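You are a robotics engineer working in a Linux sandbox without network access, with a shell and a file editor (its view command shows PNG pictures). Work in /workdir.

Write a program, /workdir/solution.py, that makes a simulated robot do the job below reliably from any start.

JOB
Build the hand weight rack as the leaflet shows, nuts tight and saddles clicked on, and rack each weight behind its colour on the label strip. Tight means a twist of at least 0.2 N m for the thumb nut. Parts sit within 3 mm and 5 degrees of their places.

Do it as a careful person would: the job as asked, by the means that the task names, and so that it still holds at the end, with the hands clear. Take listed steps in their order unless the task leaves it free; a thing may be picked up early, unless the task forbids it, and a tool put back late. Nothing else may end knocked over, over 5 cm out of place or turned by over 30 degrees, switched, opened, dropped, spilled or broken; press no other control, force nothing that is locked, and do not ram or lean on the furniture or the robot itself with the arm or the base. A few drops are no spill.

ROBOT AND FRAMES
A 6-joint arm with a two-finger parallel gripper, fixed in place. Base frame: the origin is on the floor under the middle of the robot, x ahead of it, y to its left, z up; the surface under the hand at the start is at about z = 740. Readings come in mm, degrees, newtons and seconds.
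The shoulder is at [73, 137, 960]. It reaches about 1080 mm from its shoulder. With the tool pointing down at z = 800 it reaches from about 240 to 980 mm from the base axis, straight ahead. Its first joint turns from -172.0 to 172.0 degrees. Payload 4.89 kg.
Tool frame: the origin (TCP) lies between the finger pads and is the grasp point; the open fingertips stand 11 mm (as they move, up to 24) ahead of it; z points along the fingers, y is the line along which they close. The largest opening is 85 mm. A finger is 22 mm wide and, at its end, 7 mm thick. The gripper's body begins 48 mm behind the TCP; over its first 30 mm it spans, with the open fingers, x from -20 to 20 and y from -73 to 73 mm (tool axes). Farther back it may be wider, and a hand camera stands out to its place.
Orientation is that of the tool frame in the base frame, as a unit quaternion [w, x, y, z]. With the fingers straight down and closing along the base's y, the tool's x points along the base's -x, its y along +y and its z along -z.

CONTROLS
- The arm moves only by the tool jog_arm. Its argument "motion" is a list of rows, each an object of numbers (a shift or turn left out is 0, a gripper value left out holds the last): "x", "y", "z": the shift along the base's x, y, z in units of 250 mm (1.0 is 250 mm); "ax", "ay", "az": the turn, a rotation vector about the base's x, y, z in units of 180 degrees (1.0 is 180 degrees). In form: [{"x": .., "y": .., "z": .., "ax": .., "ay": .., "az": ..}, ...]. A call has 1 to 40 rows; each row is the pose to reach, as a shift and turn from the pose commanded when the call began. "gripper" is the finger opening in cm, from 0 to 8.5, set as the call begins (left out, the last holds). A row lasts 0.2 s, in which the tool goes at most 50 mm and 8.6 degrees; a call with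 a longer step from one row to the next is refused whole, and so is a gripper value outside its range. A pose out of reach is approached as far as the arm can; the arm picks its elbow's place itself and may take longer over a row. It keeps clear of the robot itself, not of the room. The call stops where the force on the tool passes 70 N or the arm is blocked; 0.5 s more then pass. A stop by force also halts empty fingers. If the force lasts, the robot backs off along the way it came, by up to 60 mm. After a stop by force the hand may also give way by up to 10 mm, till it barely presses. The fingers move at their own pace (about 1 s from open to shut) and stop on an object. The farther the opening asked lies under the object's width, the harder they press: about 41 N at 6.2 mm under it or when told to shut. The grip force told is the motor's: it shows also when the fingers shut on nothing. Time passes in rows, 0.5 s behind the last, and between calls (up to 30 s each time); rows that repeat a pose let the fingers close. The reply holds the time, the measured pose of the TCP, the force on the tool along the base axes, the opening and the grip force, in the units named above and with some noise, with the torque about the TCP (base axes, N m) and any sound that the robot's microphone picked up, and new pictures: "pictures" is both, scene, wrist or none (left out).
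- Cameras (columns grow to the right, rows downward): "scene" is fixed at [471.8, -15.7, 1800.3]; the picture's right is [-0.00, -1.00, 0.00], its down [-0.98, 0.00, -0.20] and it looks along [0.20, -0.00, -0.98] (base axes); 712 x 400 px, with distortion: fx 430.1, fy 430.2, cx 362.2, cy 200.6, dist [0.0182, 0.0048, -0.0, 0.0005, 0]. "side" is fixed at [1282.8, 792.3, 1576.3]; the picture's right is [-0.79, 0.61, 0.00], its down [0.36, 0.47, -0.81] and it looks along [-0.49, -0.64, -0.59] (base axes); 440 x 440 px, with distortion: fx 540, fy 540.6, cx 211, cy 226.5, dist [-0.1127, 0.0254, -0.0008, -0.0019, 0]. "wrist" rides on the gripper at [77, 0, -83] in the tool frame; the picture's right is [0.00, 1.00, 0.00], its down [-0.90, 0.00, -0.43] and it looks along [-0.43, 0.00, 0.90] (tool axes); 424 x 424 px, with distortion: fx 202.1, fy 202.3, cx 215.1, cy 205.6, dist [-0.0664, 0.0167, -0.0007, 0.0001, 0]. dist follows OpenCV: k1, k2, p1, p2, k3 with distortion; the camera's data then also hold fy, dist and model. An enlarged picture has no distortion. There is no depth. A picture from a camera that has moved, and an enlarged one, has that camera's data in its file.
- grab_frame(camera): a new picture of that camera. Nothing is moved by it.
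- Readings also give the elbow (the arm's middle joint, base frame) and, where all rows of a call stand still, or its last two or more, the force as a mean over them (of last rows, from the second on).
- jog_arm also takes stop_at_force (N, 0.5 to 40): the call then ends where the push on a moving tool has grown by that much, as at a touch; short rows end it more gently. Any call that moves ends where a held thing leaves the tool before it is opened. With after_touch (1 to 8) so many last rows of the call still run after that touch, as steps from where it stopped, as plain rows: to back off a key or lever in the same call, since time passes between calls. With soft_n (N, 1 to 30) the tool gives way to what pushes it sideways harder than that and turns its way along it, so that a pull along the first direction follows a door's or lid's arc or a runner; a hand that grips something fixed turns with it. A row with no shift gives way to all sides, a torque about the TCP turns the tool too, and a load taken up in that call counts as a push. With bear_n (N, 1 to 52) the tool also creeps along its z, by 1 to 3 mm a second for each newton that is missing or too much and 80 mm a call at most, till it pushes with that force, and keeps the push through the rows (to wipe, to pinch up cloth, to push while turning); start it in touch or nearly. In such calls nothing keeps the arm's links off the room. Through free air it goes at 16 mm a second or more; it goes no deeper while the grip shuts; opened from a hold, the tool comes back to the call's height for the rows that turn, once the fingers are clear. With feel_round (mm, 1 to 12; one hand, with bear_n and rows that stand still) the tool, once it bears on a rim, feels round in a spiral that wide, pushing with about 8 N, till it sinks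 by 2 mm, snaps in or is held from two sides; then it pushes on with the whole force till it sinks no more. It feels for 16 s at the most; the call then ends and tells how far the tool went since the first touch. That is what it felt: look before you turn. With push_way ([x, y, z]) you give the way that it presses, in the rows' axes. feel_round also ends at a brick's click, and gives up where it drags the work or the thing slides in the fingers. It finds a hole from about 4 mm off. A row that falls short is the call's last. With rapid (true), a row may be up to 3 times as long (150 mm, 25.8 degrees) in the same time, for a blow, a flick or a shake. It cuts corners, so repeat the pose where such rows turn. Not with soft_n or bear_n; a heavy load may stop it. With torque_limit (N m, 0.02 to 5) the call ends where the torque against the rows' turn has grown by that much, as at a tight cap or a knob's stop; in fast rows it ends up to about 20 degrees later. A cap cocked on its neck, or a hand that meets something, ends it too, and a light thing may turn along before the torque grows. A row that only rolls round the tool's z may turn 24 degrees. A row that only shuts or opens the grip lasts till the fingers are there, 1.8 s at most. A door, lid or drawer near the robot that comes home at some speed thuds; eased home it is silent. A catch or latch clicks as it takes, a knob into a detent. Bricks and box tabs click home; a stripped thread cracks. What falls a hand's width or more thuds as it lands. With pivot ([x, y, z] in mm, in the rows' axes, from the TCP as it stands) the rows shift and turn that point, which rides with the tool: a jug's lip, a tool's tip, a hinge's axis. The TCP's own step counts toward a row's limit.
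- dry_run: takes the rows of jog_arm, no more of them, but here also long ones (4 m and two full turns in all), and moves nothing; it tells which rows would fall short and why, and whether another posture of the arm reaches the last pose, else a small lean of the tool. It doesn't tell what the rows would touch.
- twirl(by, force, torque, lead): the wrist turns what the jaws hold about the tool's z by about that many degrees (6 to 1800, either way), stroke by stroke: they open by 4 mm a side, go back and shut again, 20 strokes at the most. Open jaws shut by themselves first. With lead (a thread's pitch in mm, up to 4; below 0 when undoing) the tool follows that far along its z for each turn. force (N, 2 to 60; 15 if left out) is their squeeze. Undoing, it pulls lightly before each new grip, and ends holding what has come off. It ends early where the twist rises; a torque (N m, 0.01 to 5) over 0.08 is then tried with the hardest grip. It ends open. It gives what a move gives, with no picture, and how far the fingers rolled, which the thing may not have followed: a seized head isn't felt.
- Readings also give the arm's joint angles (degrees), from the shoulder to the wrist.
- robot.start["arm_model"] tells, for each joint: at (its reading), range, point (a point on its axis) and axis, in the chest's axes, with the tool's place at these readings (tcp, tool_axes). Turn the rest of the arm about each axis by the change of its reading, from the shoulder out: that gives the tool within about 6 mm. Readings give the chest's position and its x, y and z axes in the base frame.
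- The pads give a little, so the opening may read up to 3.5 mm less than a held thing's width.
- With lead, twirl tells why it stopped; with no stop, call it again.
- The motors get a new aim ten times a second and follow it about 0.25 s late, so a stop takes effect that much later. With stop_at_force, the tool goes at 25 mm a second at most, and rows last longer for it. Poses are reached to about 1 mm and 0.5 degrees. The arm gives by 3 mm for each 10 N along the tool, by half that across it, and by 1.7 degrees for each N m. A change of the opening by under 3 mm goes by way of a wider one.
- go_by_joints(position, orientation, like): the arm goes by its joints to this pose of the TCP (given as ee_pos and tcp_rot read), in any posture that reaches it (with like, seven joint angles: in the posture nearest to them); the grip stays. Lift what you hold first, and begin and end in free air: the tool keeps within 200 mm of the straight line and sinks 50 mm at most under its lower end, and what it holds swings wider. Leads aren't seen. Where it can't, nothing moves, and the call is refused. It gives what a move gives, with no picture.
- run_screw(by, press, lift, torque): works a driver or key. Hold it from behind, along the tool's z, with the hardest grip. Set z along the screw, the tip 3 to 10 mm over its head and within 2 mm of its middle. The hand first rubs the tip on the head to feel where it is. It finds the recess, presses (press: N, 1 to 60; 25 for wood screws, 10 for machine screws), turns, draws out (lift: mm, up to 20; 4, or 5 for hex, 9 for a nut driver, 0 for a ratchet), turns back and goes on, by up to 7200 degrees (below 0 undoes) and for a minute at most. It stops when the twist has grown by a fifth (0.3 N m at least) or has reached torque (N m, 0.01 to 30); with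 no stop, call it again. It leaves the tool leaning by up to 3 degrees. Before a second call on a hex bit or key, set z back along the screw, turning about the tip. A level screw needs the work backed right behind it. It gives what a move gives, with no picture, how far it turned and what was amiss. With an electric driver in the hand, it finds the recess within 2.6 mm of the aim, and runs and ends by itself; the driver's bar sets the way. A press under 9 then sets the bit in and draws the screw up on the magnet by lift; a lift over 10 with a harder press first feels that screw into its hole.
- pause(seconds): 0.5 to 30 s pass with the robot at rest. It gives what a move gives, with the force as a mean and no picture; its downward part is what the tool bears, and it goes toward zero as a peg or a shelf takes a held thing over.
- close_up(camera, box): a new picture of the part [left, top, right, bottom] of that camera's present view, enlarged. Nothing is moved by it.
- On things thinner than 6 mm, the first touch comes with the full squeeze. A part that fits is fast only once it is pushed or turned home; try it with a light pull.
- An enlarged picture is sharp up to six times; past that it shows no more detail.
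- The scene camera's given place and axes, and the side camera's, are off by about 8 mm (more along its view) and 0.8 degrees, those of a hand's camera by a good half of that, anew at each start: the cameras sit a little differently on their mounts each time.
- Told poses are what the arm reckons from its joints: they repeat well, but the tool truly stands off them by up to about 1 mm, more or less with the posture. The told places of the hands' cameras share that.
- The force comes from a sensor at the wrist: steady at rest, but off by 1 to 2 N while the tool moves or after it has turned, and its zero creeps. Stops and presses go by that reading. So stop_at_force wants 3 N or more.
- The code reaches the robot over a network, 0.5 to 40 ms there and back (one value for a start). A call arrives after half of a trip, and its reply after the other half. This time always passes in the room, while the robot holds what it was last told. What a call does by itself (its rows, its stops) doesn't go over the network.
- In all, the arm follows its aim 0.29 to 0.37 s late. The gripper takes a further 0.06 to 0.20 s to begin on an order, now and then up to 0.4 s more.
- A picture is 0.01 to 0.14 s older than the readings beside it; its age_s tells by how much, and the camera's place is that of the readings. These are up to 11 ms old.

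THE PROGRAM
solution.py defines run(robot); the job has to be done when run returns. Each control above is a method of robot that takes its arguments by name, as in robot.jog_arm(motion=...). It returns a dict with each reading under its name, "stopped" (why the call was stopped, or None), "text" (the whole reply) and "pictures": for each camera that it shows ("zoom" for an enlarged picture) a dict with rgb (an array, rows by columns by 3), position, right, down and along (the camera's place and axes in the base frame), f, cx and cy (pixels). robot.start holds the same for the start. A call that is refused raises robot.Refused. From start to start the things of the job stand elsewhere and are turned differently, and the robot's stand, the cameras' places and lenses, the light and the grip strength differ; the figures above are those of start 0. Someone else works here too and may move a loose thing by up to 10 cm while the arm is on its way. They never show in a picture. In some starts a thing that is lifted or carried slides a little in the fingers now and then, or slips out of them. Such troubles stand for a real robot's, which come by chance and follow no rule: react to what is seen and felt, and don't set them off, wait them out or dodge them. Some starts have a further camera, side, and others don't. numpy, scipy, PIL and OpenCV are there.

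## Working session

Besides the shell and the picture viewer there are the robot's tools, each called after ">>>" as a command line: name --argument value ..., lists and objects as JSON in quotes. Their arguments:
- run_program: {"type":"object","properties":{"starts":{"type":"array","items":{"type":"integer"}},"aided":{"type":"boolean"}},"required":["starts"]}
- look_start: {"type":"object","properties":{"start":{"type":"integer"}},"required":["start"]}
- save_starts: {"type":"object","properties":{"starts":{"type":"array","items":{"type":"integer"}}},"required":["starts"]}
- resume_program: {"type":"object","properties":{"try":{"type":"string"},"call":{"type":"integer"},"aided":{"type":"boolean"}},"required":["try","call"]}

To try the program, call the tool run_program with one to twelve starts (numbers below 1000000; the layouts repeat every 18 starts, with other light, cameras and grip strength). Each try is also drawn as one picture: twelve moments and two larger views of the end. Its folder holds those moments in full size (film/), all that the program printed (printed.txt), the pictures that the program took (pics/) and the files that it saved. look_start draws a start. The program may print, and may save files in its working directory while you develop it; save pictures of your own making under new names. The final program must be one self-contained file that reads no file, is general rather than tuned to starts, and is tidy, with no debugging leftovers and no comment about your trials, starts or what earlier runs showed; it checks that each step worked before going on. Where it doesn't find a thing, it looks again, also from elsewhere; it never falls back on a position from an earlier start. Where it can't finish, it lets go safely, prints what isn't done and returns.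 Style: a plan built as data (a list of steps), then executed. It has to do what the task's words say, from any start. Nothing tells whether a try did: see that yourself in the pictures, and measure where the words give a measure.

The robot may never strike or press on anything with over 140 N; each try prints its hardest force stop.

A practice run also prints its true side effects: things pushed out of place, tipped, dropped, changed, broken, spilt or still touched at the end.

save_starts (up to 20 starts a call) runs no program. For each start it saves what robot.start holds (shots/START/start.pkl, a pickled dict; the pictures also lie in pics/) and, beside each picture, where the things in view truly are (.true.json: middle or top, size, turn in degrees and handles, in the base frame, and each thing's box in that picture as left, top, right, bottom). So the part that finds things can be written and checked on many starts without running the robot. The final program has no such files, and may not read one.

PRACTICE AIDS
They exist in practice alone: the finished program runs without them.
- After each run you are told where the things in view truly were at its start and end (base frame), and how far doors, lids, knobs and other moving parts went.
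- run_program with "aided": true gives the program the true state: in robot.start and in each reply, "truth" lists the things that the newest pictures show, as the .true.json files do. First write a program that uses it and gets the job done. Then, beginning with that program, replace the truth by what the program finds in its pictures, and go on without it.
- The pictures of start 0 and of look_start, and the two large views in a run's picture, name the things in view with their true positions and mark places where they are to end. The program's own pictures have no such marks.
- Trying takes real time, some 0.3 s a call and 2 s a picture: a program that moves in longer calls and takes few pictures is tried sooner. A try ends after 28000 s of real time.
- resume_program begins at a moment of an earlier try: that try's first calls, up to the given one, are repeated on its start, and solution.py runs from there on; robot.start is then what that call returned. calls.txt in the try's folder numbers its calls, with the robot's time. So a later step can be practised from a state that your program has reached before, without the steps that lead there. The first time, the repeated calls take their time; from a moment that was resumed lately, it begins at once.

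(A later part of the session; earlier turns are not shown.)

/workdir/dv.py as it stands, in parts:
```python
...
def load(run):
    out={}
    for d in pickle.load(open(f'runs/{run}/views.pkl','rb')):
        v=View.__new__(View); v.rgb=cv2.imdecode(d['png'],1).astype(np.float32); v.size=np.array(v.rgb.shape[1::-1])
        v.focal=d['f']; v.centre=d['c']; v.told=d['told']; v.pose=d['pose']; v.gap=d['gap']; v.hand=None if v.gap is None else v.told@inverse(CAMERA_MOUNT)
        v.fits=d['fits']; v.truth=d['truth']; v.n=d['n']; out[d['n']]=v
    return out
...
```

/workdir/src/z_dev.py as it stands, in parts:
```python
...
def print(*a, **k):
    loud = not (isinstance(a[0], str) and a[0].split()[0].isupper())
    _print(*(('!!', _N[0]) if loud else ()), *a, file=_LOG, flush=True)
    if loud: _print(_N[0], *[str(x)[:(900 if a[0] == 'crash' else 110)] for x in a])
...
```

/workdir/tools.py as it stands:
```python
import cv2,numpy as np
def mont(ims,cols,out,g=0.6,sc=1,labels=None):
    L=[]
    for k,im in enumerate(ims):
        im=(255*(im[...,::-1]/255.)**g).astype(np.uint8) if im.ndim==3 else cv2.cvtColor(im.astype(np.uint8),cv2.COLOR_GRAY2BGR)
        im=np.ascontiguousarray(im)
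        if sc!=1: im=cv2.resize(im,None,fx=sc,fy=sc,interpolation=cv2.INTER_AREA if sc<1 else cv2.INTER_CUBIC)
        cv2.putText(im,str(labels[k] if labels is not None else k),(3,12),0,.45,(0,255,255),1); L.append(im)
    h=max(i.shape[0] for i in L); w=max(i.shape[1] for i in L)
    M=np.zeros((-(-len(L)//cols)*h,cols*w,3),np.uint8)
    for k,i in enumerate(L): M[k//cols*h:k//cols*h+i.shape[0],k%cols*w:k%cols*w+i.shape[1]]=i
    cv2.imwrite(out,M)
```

```bash
cd /workdir; cp -r src src_v3; ls runs/014_start193/film; cat > sm.sh <<'E'
#!/bin/bash
# sm.sh RUN FROM TO [pattern]: log lines between calls
awk -v a=$2 -v b=$3 '{ if ($1=="JOG"||$1=="CALL"||$1=="FIT"||$1=="!!") {split($2,q,","); n=q[length(q)]+0; if (n>m) m=n}; if (m>=a && m<=b) print }' runs/$1/log.txt | grep -E "${4:-.}" | sed -E 's/ +/ /g; s/\[ /[/g; s/ \]/]/g; s/-0\. /0 /g; s/\. / /g' | cut -c1-${W:-170}
E
chmod +x sm.sh; ./sm.sh 014_start181 130 137 '^(JOG|CALL|!!)' | tail -5;  ./sm.sh 014_start181 0 137 'scan examine|IDENT' | awk '{printf "%s %s %s %s; ",$2,$5,$6,$7}'; echo; ./sm.sh 014_start183 110 137 '^(JOG|CALL|!!)' | tail -5;  ./sm.sh 014_start183 0 137 'scan examine|IDENT' | awk '{printf "%s %s %s %s; ",$2,$5,$6,$7}'
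```

```text
00_0s.png
01_28s.png
02_84s.png
03_113s.png
04_142s.png
05_203s.png
06_255s.png
07_542s.png
08_710s.png
09_877s.png
10_1199s.png
11_1264s.png
JOG 136 identify look_round move [29 -533 1082.] y-83 t32 by [-92.88 54.47 17.58] err [92.88 -54.47 -17.68] [12.6 19.28 4.41] gap 85.3 F [-1.2, 2.2, 1.9]
CALL 137 jog_arm {} t 173.5 [29.6, -532.6, 1081.8] F [-1.8, 2.0, 2.0] M [-0.46, -0.06, -0.27] gap 85.3 0.0 ["out of reach, approached as far as the arm can: row 1 (row 1:
JOG 137 identify look_round move [29 -533 1082.] y-83 t32 by [-92.88 54.47 17.68] err [92.88 -54.47 -17.68] [12.6 19.28 4.41] gap 85.3 F [-1.8, 2.0, 2.0]
!! 137 Stopping: the arm fell short of its aim
!! 137 Not done: label strip, front rail, back rail, nut on the front rail, nut on the back rail, saddle 1 on the front rail, saddle 2 on the front rail, saddle 3 on the 
39 label strip 0.93; 40,41,42 label strip 0.91; 43 rail 0.71 [0.41; 44,45,46 rail 0.66 [0.58; 47 rail 0.97 [0.3; 48,49,50 rail 0.99 [0.47; 51 thumb nut 0.99; 52 saddle 0.47 [-0.14; 53 saddle 0.36 [-0.56; 56 saddle 0.94 [0.6; 57 saddle 0.86 [0.99; 58 saddle 0.89 [-0.22; 59 saddle 0.94 [0.71; 60 saddle 0.88 [0.33; 61 saddle 0.88 [1.13; 62 saddle 0.94 [0.78; 63 saddle 0.89 [0.27; 68 thumb nut 0.99; 69 pink weight 0.65; 70 pink weight 0.59; 71 green weight 0.96; 72 green weight 0.89; 75 pink weight 0.63; 78 rail 0.99 [0.38; 79,80,81 rail 0.96 [0.65; 88 pink weight 0.74; 89 pink weight 0.58; 94 pink weight 0.59; pink 106, 108, 110]; pink 114, 116, 118]; 
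JOG 117 identify look_round move [136 -373 1052.] y-71 t12 by [-58.95 6.58 35.88] err [58.95 -6.58 -35.88] [8.05 -10.34 17.37] gap 85.2 F [0.5, 0.3, -0.6]
CALL 118 jog_arm {} t 144.4 [136.3, -373.2, 1052.3] F [0.3, -0.1, -0.3] M [0.07, -0.01, -0.02] gap 85.2 0.1 ["out of reach, approached as far as the arm can: row 1 (row 1
JOG 118 identify look_round move [136 -373 1052.] y-71 t12 by [-58.95 6.58 35.88] err [58.95 -6.58 -35.88] [8.05 -10.34 17.37] gap 85.2 F [0.3, -0.1, -0.3]
!! 118 Stopping: the arm fell short of its aim
!! 118 Not done: label strip, front rail, back rail, nut on the front rail, nut on the back rail, saddle 1 on the front rail, saddle 2 on the front rail, saddle 3 on the 
39 label strip 0.96; 40,41,42 label strip 0.93; 43 rail 0.66 [0.42; 44,45,46 rail 0.97 [0.65; 47 rail 0.88 [0.25; 48,49,50 rail 0.91 [0.5; 51 thumb nut 1.00; 52 thumb nut 0.93; 53 saddle 0.85 [0.17; 54 saddle 0.79 [0.08; 55 pink weight 0.69; 58 saddle 0.84 [0.88; 59 saddle 0.91 [0.9; 60 saddle 0.80 [1.01; 61 saddle 0.85 [0.97; 62 saddle 0.82 [-0.71; 65 saddle 0.93 [0.7; 68 pink weight 0.58; 69 pink weight 0.64; 70 green weight 0.92; 71 green weight 0.77; 74 pink weight 0.61; 77 pink weight 0.70; 84 pink weight 0.58; 89 pink weight 0.63; 90 pink weight 0.71; pink 102, 104, 106]; 
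```

View /workdir/runs/014_start193/film.png

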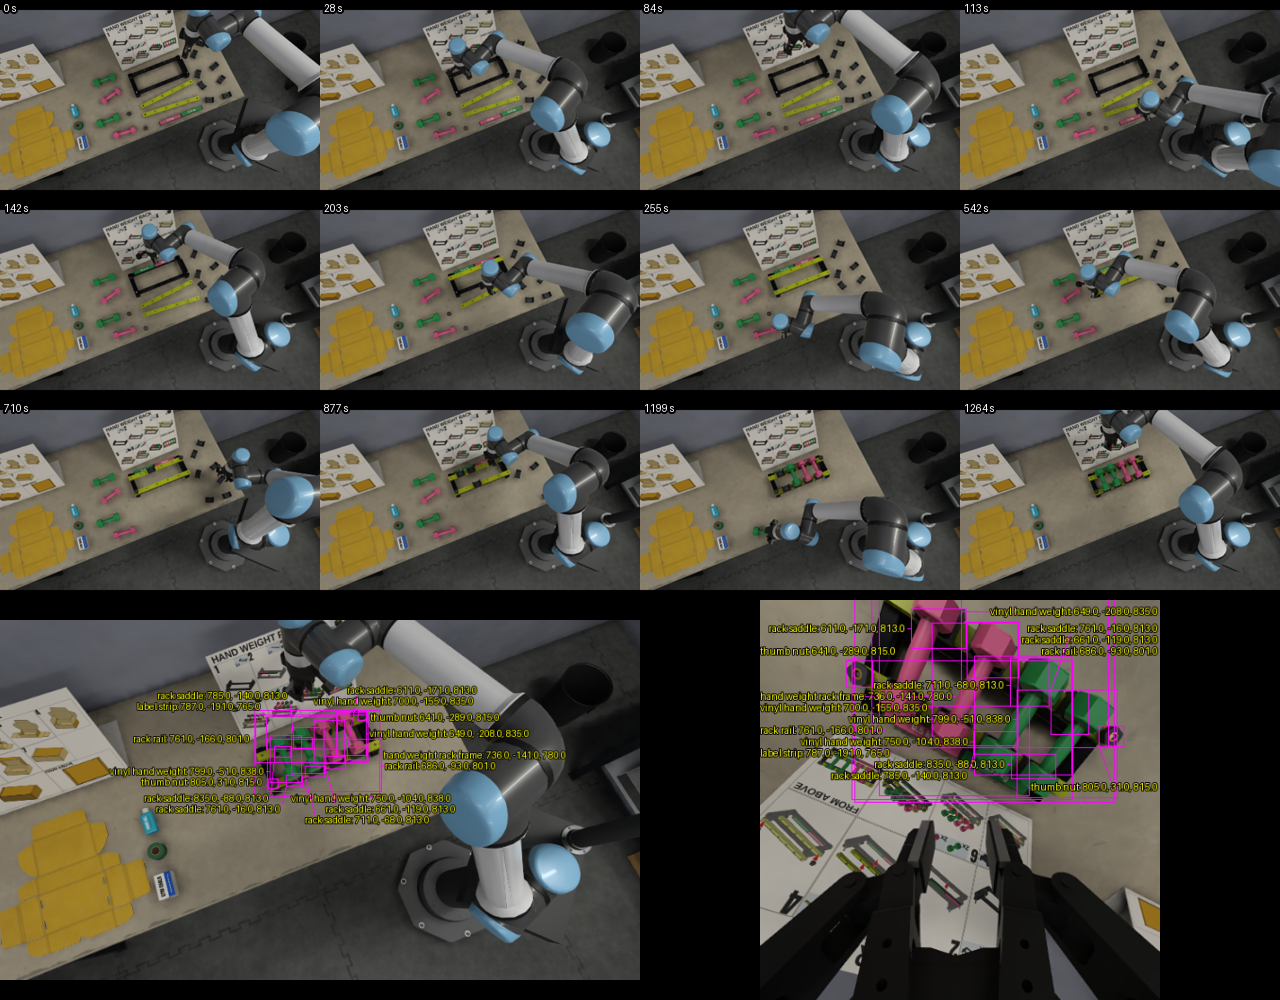

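```bash
cd /workdir && python3 - <<'E'
import json,collections
S=collections.defaultdict(set)
for s in range(18):
    for t in json.load(open(f'shots/{s}/pics/000_scene.true.json'))['things']: S[t['name']].add(tuple(t['size']))
print(dict(S))
E
grep '^CALL 137' runs/014_start181/log.txt | cut -c100-600;  grep '^CALL 118' runs/014_start183/log.txt | cut -c100-500; grep -h IDENT runs/014*/log.txt | cut -c1-120; python3 dv.py 014_start181 69,70,44,45 1.3
```

```text
{'hand weight rack frame': {(372.0, 170.0, 80.0)}, 'rack rail': {(376.0, 25.0, 23.0)}, 'label strip': {(290.0, 24.0, 14.0)}, 'vinyl hand weight': {(55.0, 135.0, 48.0), (49.0, 130.0, 42.0)}, 'thumb nut': {(27.0, 26.0, 18.0)}, 'rack saddle': {(52.0, 33.0, 28.0)}}
5.3 0.0  ["out of reach, approached as far as the arm can: row 1 (row 1: the arm would meet the robot's body; short by 27.0 mm and 6.0 degrees)"]
85.2 0.1  ["out of reach, approached as far as the arm can: row 1 (row 1: the arm would meet the robot's body; short by 17.0 mm and 5.0 degrees)"]
IDENT pink weight [104, 106, 108, 110] 0.20 [772.51 278.79 811.07] up [ 0.98 -0.06  0.21]
IDENT pink weight [112, 114, 116, 118] 0.17 [771.37 279.53 809.45] up [ 0.97 -0.06  0.23]
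IDENT pink weight [98, 100, 102, 104] 0.49 [980.46  72.28 764.38] up [0.08 0.01 1.  ]
IDENT pink weight [106, 108, 110, 112] 0.19 [814.13 217.6  804.39] up [0.99 0.03 0.14]
IDENT pink weight [114, 116, 118, 120] 0.76 [981.13  70.48 760.82] up [-0. -0.  1.]
IDENT pink weight [146, 148, 150, 152] 0.79 [853.49 246.19 760.82] up [ 0. -0.  1.]
IDENT label strip [301, 303, 305, 307] 0.68 [604.12 -52.79 746.86] up [ 0.  0. -1.]
IDENT label strip [323, 325, 327, 329] 0.65 [605.39 -54.7  752.91] up [-0.01 -0.1  -0.99]
IDENT label strip [345, 347, 349, 351] 0.68 [604.19 -53.06 746.86] up [-0.  0. -1.]
IDENT label strip [367, 369, 371, 373] 0.63 [605.76 -54.65 752.29] up [ 0.01  0.05 -1.  ]
IDENT pink weight [100, 102, 104, 106] 0.68 [744.96 269.88 761.28] up [0. 0. 1.]
IDENT pink weight [102, 104, 106, 108] 0.59 [654.99 178.94 761.  ] up [ 0. -0.  1.]
IDENT pink weight [100, 102, 104, 106] 0.76 [725.84 147.06 760.83] up [0. 0. 1.]
IDENT pink weight [690, 692, 694, 696] 0.70 [743.37  53.06 760.67] up [ 0. -0.  1.]
IDENT pink weight [730, 732, 734, 736] 0.66 [721.78 -15.25 760.67] up [0. 0. 1.]
IDENT pink weight [98, 100, 102, 104] 0.30 [ 941.38 -118.69  768.67] up [0.33 0.02 0.94]
IDENT pink weight [130, 132, 134, 136] 0.77 [ 946.94 -120.25  761.3 ] up [-0.  0.  1.]
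IDENT pink weight [109, 111, 113, 115] 0.73 [914.03  46.98 761.48] up [-0.  0.  1.]
IDENT thumb nut [310, 312, 314, 316] 0.63 [746.34 153.44 749.53] up [-0.  0.  1.]
IDENT pink weight [100, 102, 104, 106] 0.24 [763.79 264.13 807.52] up [ 0.92 -0.1   0.38]
IDENT pink weight [108, 110, 112, 114] 0.63 [796.81 286.93 760.48] up [-0. -0.  1.]
IDENT pink weight [126, 128, 130, 132] 0.69 [809.88 186.37 761.19] up [-0.  0.  1.]
```

View /workdir/v/a.png

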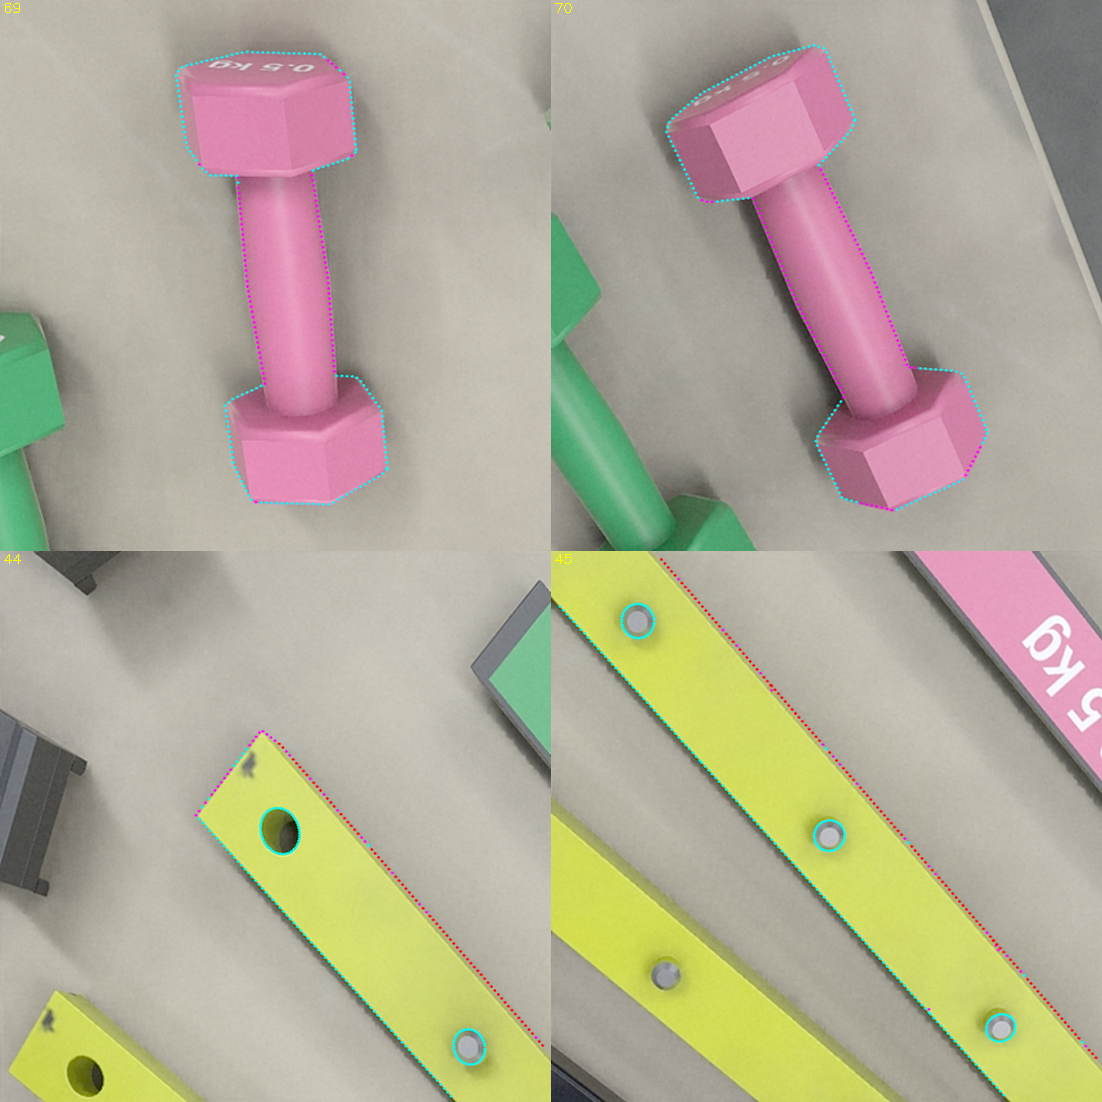

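```bash
cd /workdir && for s in 182 184 185 187 188 189 190 191 193 195; do echo == $s; grep -E '^(HELD|INSERT|PLACED) label' runs/014_start$s/log.txt | head -5 | sed -E 's/ +/ /g; s/label strip//; s/\[ /[/g; s/ \]/]/g' | tr '\n' ';' | cut -c1-330; echo; done; ./sm.sh 014_start195 140 176 'FIT|CALL|HELD|INS|RACK' | grep -v measure_held | tail -16
```

```text
== 182
HELD  0.92 [-4.22 0.64 5.48] [-0.04 -0.21 0.06];INSERT  15.4 [3.48 -1.08 5.58] False;HELD  0.92 [-0.06 0. 0.23] [-0.02 -0.28 0.12];INSERT  15.9 [3.11 -1.17 5.81] False;HELD  0.92 [0.02 -0.01 0.08] [-0.01 -0.55 0.03];

== 184
HELD  0.81 [-1.58 0.3 0.9] [-0.01 3.05 -0.22];INSERT  0.9 [0.29 0.17 0.88] False;PLACED  0.94 [-1.91 0.14 -1.49] [-0.2 0.27 0.35];PLACED  1.00 [-2.19 -0.55 -1.44] [-0.1 -0.97 0.65];PLACED  0.88 [-0.24 -0.07 0.97] [0.44 -0.29 0.44];

== 185
HELD  0.83 [-1.89 0.12 1.32] [-0.02 2.93 -0.23];INSERT  13.8 [0.83 -0.67 1.3] False;PLACED  0.94 [-0.94 -0.45 -0.33] [0.25 0.18 -0.09];PLACED  0.95 [-0.82 -0.53 -1.02] [0.99 -0.38 -0.02];

== 187
HELD  0.91 [0.24 -0. -0.38] [0.02 -0.1 -0.01];INSERT  0.1 [-0.2 0.55 0.08] False;PLACED  0.94 [-0.17 0.16 -0.2] [-0.01 0.31 -0.16];PLACED  0.95 [-0.14 0.66 -1.36] [0.28 0.42 -0.12];

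== 188
HELD  0.82 [-1.85 0.18 -2.22] [-0.05 3.01 -0.25];INSERT  1.9 [0.67 -0. 1.88] False;PLACED  0.94 [-0.75 0.49 -0.33] [-0.07 0.1 0.25];PLACED  0.95 [-0.23 0.33 -1.41] [0.6 0.36 0.18];

== 189
HELD  0.91 [0.35 0.09 -0.66] [0.04 0.1 0.04];INSERT  -0.2 [-0.29 -0.11 -0.17] False;PLACED  0.94 [-0.04 -0.31 -0.87] [-0.1 0.19 -0.17];PLACED  1.00 [0.4 0.03 -1.03] [0.06 0.16 -0.35];

== 190
HELD  0.81 [-1.79 0.24 1.02] [-0.09 3.13 -0.33];INSERT  0.9 [0.47 0.55 0.95] False;PLACED  0.74 [-3.77 -0.35 3.4] [-0.19 -2.46 0.25];PLACED  0.89 [-0.01 0.33 1.69] [0.79 -0.15 0.42];

== 191
HELD  0.82 [-1.32 0.16 0.64] [0.04 2.76 -0.18];INSERT  1.2 [0.63 0.72 1.19] False;PLACED  0.77 [2.21 0.21 6.16] [-0.13 -1.75 -0.08];PLACED  0.89 [0.15 0.5 0.72] [0.18 -0.15 -0.05];PLACED  1.00 [-1.63 0.49 -0.92] [0.03 -0.99 0.17];

== 193
HELD  0.84 [-1.88 -0.25 1.66] [0.12 2.23 0.19];INSERT  1.6 [0.83 -0.52 1.57] False;PLACED  0.77 [2.13 -0.24 6.36] [-0.12 -1.68 0.03];PLACED  0.91 [-0.87 -0.79 1.26] [-0.7 -0.29 -0.06];PLACED  0.97 [-0.48 -1.19 -1.42] [0.6 -0. -0.04];

== 195
HELD  0.94 [-3.74 0.61 5.58] [0. -0.2 -0.];INSERT  16.0 [3.49 -1.44 6.21] False;HELD  0.93 [-0.08 0. 0.53] [-0.01 -1.03 0.02];INSERT  16.6 [3.19 -1.33 6.41] False;HELD  0.95 [0.27 -0.02 -0.01] [-0.02 -1.31 0.01];

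FIT 140,141,142 take examine label strip 0.90 [-0.94 -0.57 -0.02] [0 0 -0.]
CALL 143 jog_arm {'gripper': 3.74} t 169.9 [527.4, -92.1, 861.9] F [1.6, -2.9, 2.0] M [0.42, 0.27, -0.01] gap 37.1 0.1 
CALL 145 jog_arm {'stop_at_force': 6} t 173.6 [528.5, -91.8, 783.9] F [-0.4, 0.2, 0.4] M [0.01, -0.05, 0.0] gap 37.1 0.0 
CALL 149 jog_arm {'stop_at_force': 6} t 178.2 [528.1, -90.6, 767.1] F [0.3, -1.3, -0.5] M [0.16, -0.01, 0.01] gap 37.1 0.1 
CALL 152 jog_arm {'gripper': 0.0} t 181.5 [528.0, -91.7, 767.2] F [0.1, -0.6, -0.4] M [0.1, 0.02, 0.04] gap 24.0 28.3 
FIT 153 pick_up examine label strip 0.99 [0.69 0.12 -0.] [0 0 -0.09]
FIT 154,155 pick_up examine label strip 0.91 [0.69 -0.24 -0.03] [0 0 0.01]
CALL 156 jog_arm {'stop_at_force': 18} t 183.5 [527.8, -91.6, 786.9] F [-0.2, -0.1, -1.0] M [0.03, -0.05, -0.04] gap 24.0 28.0 
RACKCHECK 53 1.00
HELD label strip 0.94 [-3.74 0.61 5.58] [0 -0.2 -0.]
CALL 167 jog_arm {'stop_at_force': 6} t 192.3 [655.4, -239.3, 795.1] F [0.5, 0.0, 0.1] M [0.1, -0.06, -0.04] gap 24.0 27.8 stopped in row 3: TOUCH 
CALL 168 jog_arm {'bear_n': 12, 'feel_round': 2.5} t 199.5 [652.6, -240.4, 785.2] F [-1.2, 0.7, 1.0] M [-0.18, -0.08, 0.0] gap 24.0 28.6 stopped in row 5: it sank and bea
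INSERT label strip 16.0 [3.49 -1.44 6.21] False
RACKCHECK 51 1.00
HELD label strip 0.93 [-0.08 0 0.53] [-0.01 -1.03 0.02]
```

```bash
cd /workdir && ls && wc -l src/*.py
```

```text
__pycache__
an0.py
base.py
build.sh
cal0.py
dv.py
geo.py
geo2.py
he12.npy
lib.py
mock.py
mont.py
pics
runs
shots
sm.sh
solution.py
src
src_v1
src_v2
src_v3
start0
t10.py
t2.py
t3.py
t4.py
t5.py
t6.py
t7.py
t8.py
t9.py
t_cal.py
t_lay.py
tools.py
v
x1.py
x2.py
  108 src/a_geometry.py
  216 src/b_shapes.py
  371 src/c_vision.py
  139 src/d_arm.py
  288 src/e_bench.py
  425 src/f_build.py
   57 src/z_dev.py
 1604 total
```

```bash
cd /workdir && cat src/a_geometry.py src/b_shapes.py
```

```text
"""Builds the hand weight rack and racks the weights.

Every part is found by laying a model of its outline over pictures of the wrist
camera, which is first calibrated on the rack's frame. The job itself is the list
that make_plan() returns; run() works it off step by step. Units are mm, degrees
and newtons, and poses are 4 x 4 matrices in the base frame unless said otherwise.
"""
from dataclasses import dataclass
from functools import lru_cache
from itertools import product

import cv2
import numpy as np
from scipy.ndimage import gaussian_filter1d, map_coordinates
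from scipy.spatial import ConvexHull
from scipy.spatial.transform import Rotation


class Trouble(Exception):
    """Something did not go as planned."""


class Missing(Trouble):
    """A part is not to be found."""


# ------------------------------------------------------------------ poses and boxes

def pose(x=0.0, y=0.0, z=0.0, yaw=0.0, pitch=0.0, roll=0.0):
    result = np.eye(4)
    result[:3, :3] = Rotation.from_euler("ZYX", [yaw, pitch, roll], degrees=True).as_matrix()
    result[:3, 3] = x, y, z
    return result


def twist(change):
    """The pose for three shifts and a rotation vector in radians."""
    result = np.eye(4)
    result[:3, :3] = Rotation.from_rotvec(change[3:]).as_matrix()
    result[:3, 3] = change[:3]
    return result


inverse = np.linalg.inv


def apply(where, points):
    return np.asarray(points, float) @ where[:3, :3].T + where[:3, 3]


def shifted(where, x=0.0, y=0.0, z=0.0):
    result = where.copy()
    result[:3, 3] += x, y, z
    return result


def at_height(where, z):
    return shifted(where, z=z - where[2, 3])


def yaw_of(where):
    return np.degrees(np.arctan2(where[1, 0] - where[0, 1], where[0, 0] + where[1, 1]))


def tilt_of(where):
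    return np.degrees(np.arccos(np.clip(where[2, 2], -1, 1)))


def wrap(angle, period=360.0):
    return (angle + period / 2) % period - period / 2


def distance(a, b):
    return np.linalg.norm(a[:3, 3] - b[:3, 3])


def level_distance(a, b):
    return np.linalg.norm(a[:2, 3] - b[:2, 3])


def turn_between(a, b):
    """The rotation vector, in base axes, that turns a into b."""
    return Rotation.from_matrix(b[:3, :3] @ a[:3, :3].T).as_rotvec(degrees=True)


def angle_between(a, b):
    return np.linalg.norm(turn_between(a, b))


def box_distance(points, where, boxes):
    """The signed distance of each point from the nearest of some boxes."""
    over = np.abs(apply(inverse(where), points)[:, None] - boxes.mean(1)) - np.ptp(boxes, axis=1) / 2
    return (np.linalg.norm(np.maximum(over, 0), axis=2) + np.minimum(over.max(2), 0)).min(1)


def ray_entry(origin, points, where, boxes):
    """Where the rays to the points first enter a box: 0 is the origin, 1 the point."""
    back = inverse(where)
    start = apply(back, origin)
    rays = apply(back, points) - start + 1e-9
    entry = np.full(len(points), np.inf)
    for low, high in boxes:
        a, b = (low - start) / rays, (high - start) / rays
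        enters, leaves = np.minimum(a, b).max(1), np.maximum(a, b).min(1)
        entry = np.where((enters < leaves) & (enters > 0), np.minimum(entry, enters), entry)
    return entry


# ------------------------------------------------------------------ the parts
# A part's origin lies in the middle of its underside, with x along its length.

SIDE_X = 172.0                  # the frame's studs and pins, and the rails' holes
RAIL_Y = (-35.0, 69.0)          # front rail and back rail
STRIP_Y = -71.0
PEG_X = (-108.0, -36.0, 36.0, 108.0)
BAR_TOP = 17.5                  # carries the label strip
BEAM_TOP = 50.0                 # carries the rails
STUD_TOP = 80.0
RAIL_HEIGHT = 16.0
SKIRT = 7.0                     # how far a saddle reaches down the sides of its rail
SADDLE_FLOOR = 15.0
THREAD_PITCH = 1.25

# A bar that is set down on a lower edge settles on its underside; one that is upside down goes by way of its end.
BAR_RESTS = ((0, 45), (0, -45), (90, 0), (-90, 0))

SOLID, ON_TOP, BENEATH = 0, 1, -1


@dataclass
class Piece:
    """A convex solid, or else a mark that lies on an upper or a lower face."""
    points: np.ndarray
    colour: str
    kind: int = SOLID
    crisp: float = np.inf       # how far below its top its edges can be measured while it is upright


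@dataclass(eq=False)
class Shape:
    name: str
    pieces: list
    symmetry: float             # the turn about z after which it looks the same
    clues: tuple = ()           # the colours that it is searched by
    details: tuple = ()         # where along a long part a closer look pays
    rests: tuple = ()           # pitch and roll at which it can be set down on the way to being upright

    def __post_init__(self):
        solids = [piece for piece in self.pieces if piece.kind == SOLID]
        self.colour = solids[0].colour
        self.points = np.vstack([piece.points for piece in solids])
        self.boxes = np.array([[piece.points.min(0), piece.points.max(0)] for piece in solids])
        self.cloud = cloud(self.boxes)
        self.size = np.ptp(self.points, axis=0)
        self.middle = np.array([0, 0, self.size[2] / 2])
        self.faces = [np.unique(ConvexHull(piece.points).equations.round(6), axis=0) for piece in solids]
        self.turns = [pose(yaw=yaw) for yaw in np.arange(0, 360, self.symmetry)]

    def depth(self, points):
        """How deep points lie inside the part."""
        return -np.min([(points @ faces[:, :3].T + faces[:, 3]).max(1) for faces in self.faces], axis=0)

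    def resting(self, pitch, roll):
        """Its pose when it is tipped like this, touching the plane z = 0 with its middle over the origin."""
        tipped = pose(pitch=pitch, roll=roll)
        return shifted(tipped, *-apply(tipped, self.middle)[:2], -apply(tipped, self.points)[:, 2].min())

    def settled(self, where, table):
        """The pose with a face flat on the table, if it is that nearly."""
        normals = ConvexHull(self.points).equations[:, :3] @ where[:3, :3].T
        flat = where.copy()
        flat[:3, :3] = twist(np.r_[0, 0, 0, np.cross(normals[normals[:, 2].argmin()], (0, 0, -1))])[:3, :3] @ flat[:3, :3]
        flat = shifted(flat, *(apply(where, self.middle) - apply(flat, self.middle)))
        flat = shifted(flat, z=table - apply(flat, self.points)[:, 2].min())
        return flat if np.abs(apply(flat, self.points) - apply(where, self.points)).max() < 3 else where


@dataclass(eq=False)
class Thing:
    shape: Shape
    pose: np.ndarray
    match: float = 0.0          # the share of its outline that the last picture confirmed

    @property
    def middle(self):
        return apply(self.pose, self.shape.middle)


def block(xs, ys, zs):
    return np.array(list(product(xs, ys, zs)), float)


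def cloud(boxes):
    """Points spread through some boxes."""
    return np.vstack([block(*np.linspace(*box, 4).T) for box in boxes])


def rounded_block(xs, ys, zs, radius):
    ways = np.array([way for way in product((0, 1), repeat=3) if any(way)], float)
    ways /= np.linalg.norm(ways, axis=1, keepdims=True)
    signs = block((-1, 1), (-1, 1), (-1, 1))
    return np.vstack([corner + sign * radius * (ways - 1) for corner, sign in zip(block(xs, ys, zs), signs)])


def bar(half_length, ys, zs):
    """A long block in four lengths, so that some of it may lie behind the camera."""
    cuts = np.linspace(-half_length, half_length, 5)
    return [block(xs, ys, zs) for xs in zip(cuts, cuts[1:])]


def ring(x, y, z, radius, corners=24):
    angles = np.arange(corners) * 2 * np.pi / corners
    return np.c_[x + radius * np.cos(angles), y + radius * np.sin(angles), np.full(corners, z)]


def pin(x, y, bottom, top):
    return np.vstack([ring(x, y, bottom, 4), ring(x, y, top - 1.2, 4), ring(x, y, top, 2.8)])


def frame_shape():
    beams = bar(160, (-82.7, -59.3), (3, 17.3)) + bar(160, (47.3, 70.7), (3, 17.3))
    fittings, pins = [], []
    for side in (-1, 1):
        x = side * SIDE_X
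        beams += [rounded_block((x - 14, x + 14), (-84.7, 84.7), (3, 22), 2.5),
                  rounded_block((x - 12.7, x + 12.7), (-50.7, 84.7), (35, BEAM_TOP), 2.5)]
        fittings += [block((x - 12, x + 12), (y - 12, y + 12), (0, 3)) for y in (-71, 71)]
        fittings += [block((x - 11, x + 11), (y - 12, y + 12), (22, 35)) for y in RAIL_Y]
        pins += [(x, y, BEAM_TOP, top) for y, top in zip(RAIL_Y[::side], (68, STUD_TOP))]
        pins.append((side * 72, STRIP_Y, BAR_TOP, 28))
    pieces = [Piece(points, "dark", crisp=3) for points in beams]
    pieces += [Piece(points, "dark", crisp=0) for points in fittings + [pin(*each) for each in pins]]
    pieces += [Piece(pin(x, y, top - 1.2, top), "metal", ON_TOP) for x, y, _, top in pins]
    return Shape("frame", pieces, 360, ("dark",))


def strip_shape():
    labels = [Piece(block(xs, (-10.7, 10.7), (14,)), colour, ON_TOP)
              for xs, colour in (((-141, -3.6), "pink"), ((3.6, 141), "green"))]
    body = [Piece(points, "dark", crisp=0) for points in bar(145, (-12, 12), (0, 14))]
    return Shape("label strip", body + labels, 360, ("pink", "green"), (-135, -72, 0, 72, 135), BAR_RESTS)


def rail_shape():
    pieces = [Piece(points, "yellow") for points in bar(188, (-12.5, 12.5), (0, RAIL_HEIGHT))]
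    pieces += [Piece(ring(x, 0, RAIL_HEIGHT, 4.75), "hole", ON_TOP) for x in (-SIDE_X, SIDE_X)]
    pieces += [Piece(pin(x, 0, RAIL_HEIGHT, 23), "any", crisp=0) for x in PEG_X]
    pieces += [Piece(pin(x, 0, 21.8, 23), "grey", ON_TOP) for x in PEG_X]
    return Shape("rail", pieces, 180, ("yellow",), (-SIDE_X, *PEG_X, SIDE_X), BAR_RESTS)


def nut_shape():
    radius = 13 + np.cos(5 * np.arange(40) * 2 * np.pi / 40)
    pieces = [Piece(np.vstack([ring(0, 0, z, radius, 40) for z in (4.6, 18)]), "dark"),
              Piece(np.vstack([ring(0, 0, z, 8) for z in (0, 4.6)]), "brass", crisp=0),
              Piece(ring(0, 0, 18, 6.45), "brass", ON_TOP), Piece(ring(0, 0, 0, 8), "any", BENEATH)]
    return Shape("thumb nut", pieces, 72, ("dark",), rests=((-90, 0),))


def saddle_shape():
    across = (-16.5, 16.5)
    pieces = [Piece(block((-26, 26), across, (SKIRT, SADDLE_FLOOR)), "dark"),
              Piece(ring(0, 0, SADDLE_FLOOR, 4.6), "hole", ON_TOP), Piece(ring(0, 0, SKIRT, 4.6), "any", BENEATH),
              Piece(block((-15, 15), across, (SADDLE_FLOOR,)), "any", ON_TOP)]
    for side in (-1, 1):
        wing_top = block((side * 22.5, side * 25.9), across, (27.9,))
        wing_foot = block((side * 15, side * 26), across, (SADDLE_FLOOR,))
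        pieces += [Piece(block((-26, 26), (side * 13.2, side * 16.5), (0, SKIRT)), "dark"),
                   Piece(np.vstack([wing_foot, wing_top]), "dark"), Piece(wing_top, "any", ON_TOP)]
    return Shape("saddle", pieces, 180, ("dark",), rests=((90, 0), (0, 90)))


def weight_shape(colour, half_length, half_handle, radius):
    def turned(corners, *sections):
        points = np.vstack([ring(0, 0, x, r, corners) for x, r in sections])
        return Piece(points[:, [2, 0, 1]] + [0, 0, radius * np.sqrt(0.75)], colour)

    pieces = [turned(24, (-half_handle, 10), (0, 11.5), (half_handle, 10))]
    for side in (-1, 1):
        pieces.append(turned(6, (side * half_handle, radius - 2.2), (side * (half_handle + 2.2), radius),
                             (side * (half_length - 2.2), radius), (side * half_length, radius - 2.2)))
    return Shape(colour + " weight", pieces, 180, (colour,))


FRAME, STRIP, RAIL, NUT, SADDLE = frame_shape(), strip_shape(), rail_shape(), nut_shape(), saddle_shape()
WEIGHTS = PINK, GREEN = weight_shape("pink", 64.6, 39.3, 24.2), weight_shape("green", 67.1, 36.9, 27.6)

# The leaflet leans back on a stand somewhere behind the frame.
LEAFLET = Shape("leaflet", [Piece(points, "any", crisp=3) for ys in ((0, 150), (150, 297))
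                            for points in bar(210, ys, (-40, 0))], 360)
LEAFLET_LEAN = pose(z=4.3, roll=60.3)


# ------------------------------------------------------------------ the hand
# The hand's pose is the tool's, turned half round its y axis: z points from the
# fingertips to the wrist, and x the way that the camera leans.

TOOL_TO_HAND = pose(pitch=180)
CAMERA_MOUNT = pose(-77.0, 0, 83.3, pitch=-25.47) @ pose(yaw=90, roll=180)


def fingertip(gap):
    """How far the fingertips stand ahead of the TCP at this opening."""
    return np.sqrt(57.15 ** 2 - (gap / 2 - 5.5) ** 2) - 32.7


def hand_boxes(gap):
    """Boxes round the fingers, the gripper's body and, last, the camera."""
    tip, half = -fingertip(gap), gap / 2
    finger = np.array([[(-11, half, tip), (11, half + 7.5, tip + 38)],
                       [(-14, half + 7, tip + 30), (14, half + 32, tip + 50)],
                       [(-19, half, tip + 38), (19, half + 16, tip + 60)],
                       [(-14, half + 7, tip + 48), (14, min(half + 46, 73), 78)]])
    mirrored = np.sort(finger * [1, -1, 1], axis=1)
    body = [[(-20, -45, 48), (20, 45, 78)], [(-38, -66, 78), (38, 66, 100)], [(-40, -40, 100), (40, 40, 190)],
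            [(30, -20, 66), (54, 20, 120)], [(-100, -15, 76), (-62, 15, 120)]]
    return np.vstack([finger, mirrored, body])


@lru_cache
def hand_cloud(gap):
    return cloud(hand_boxes(gap))
```

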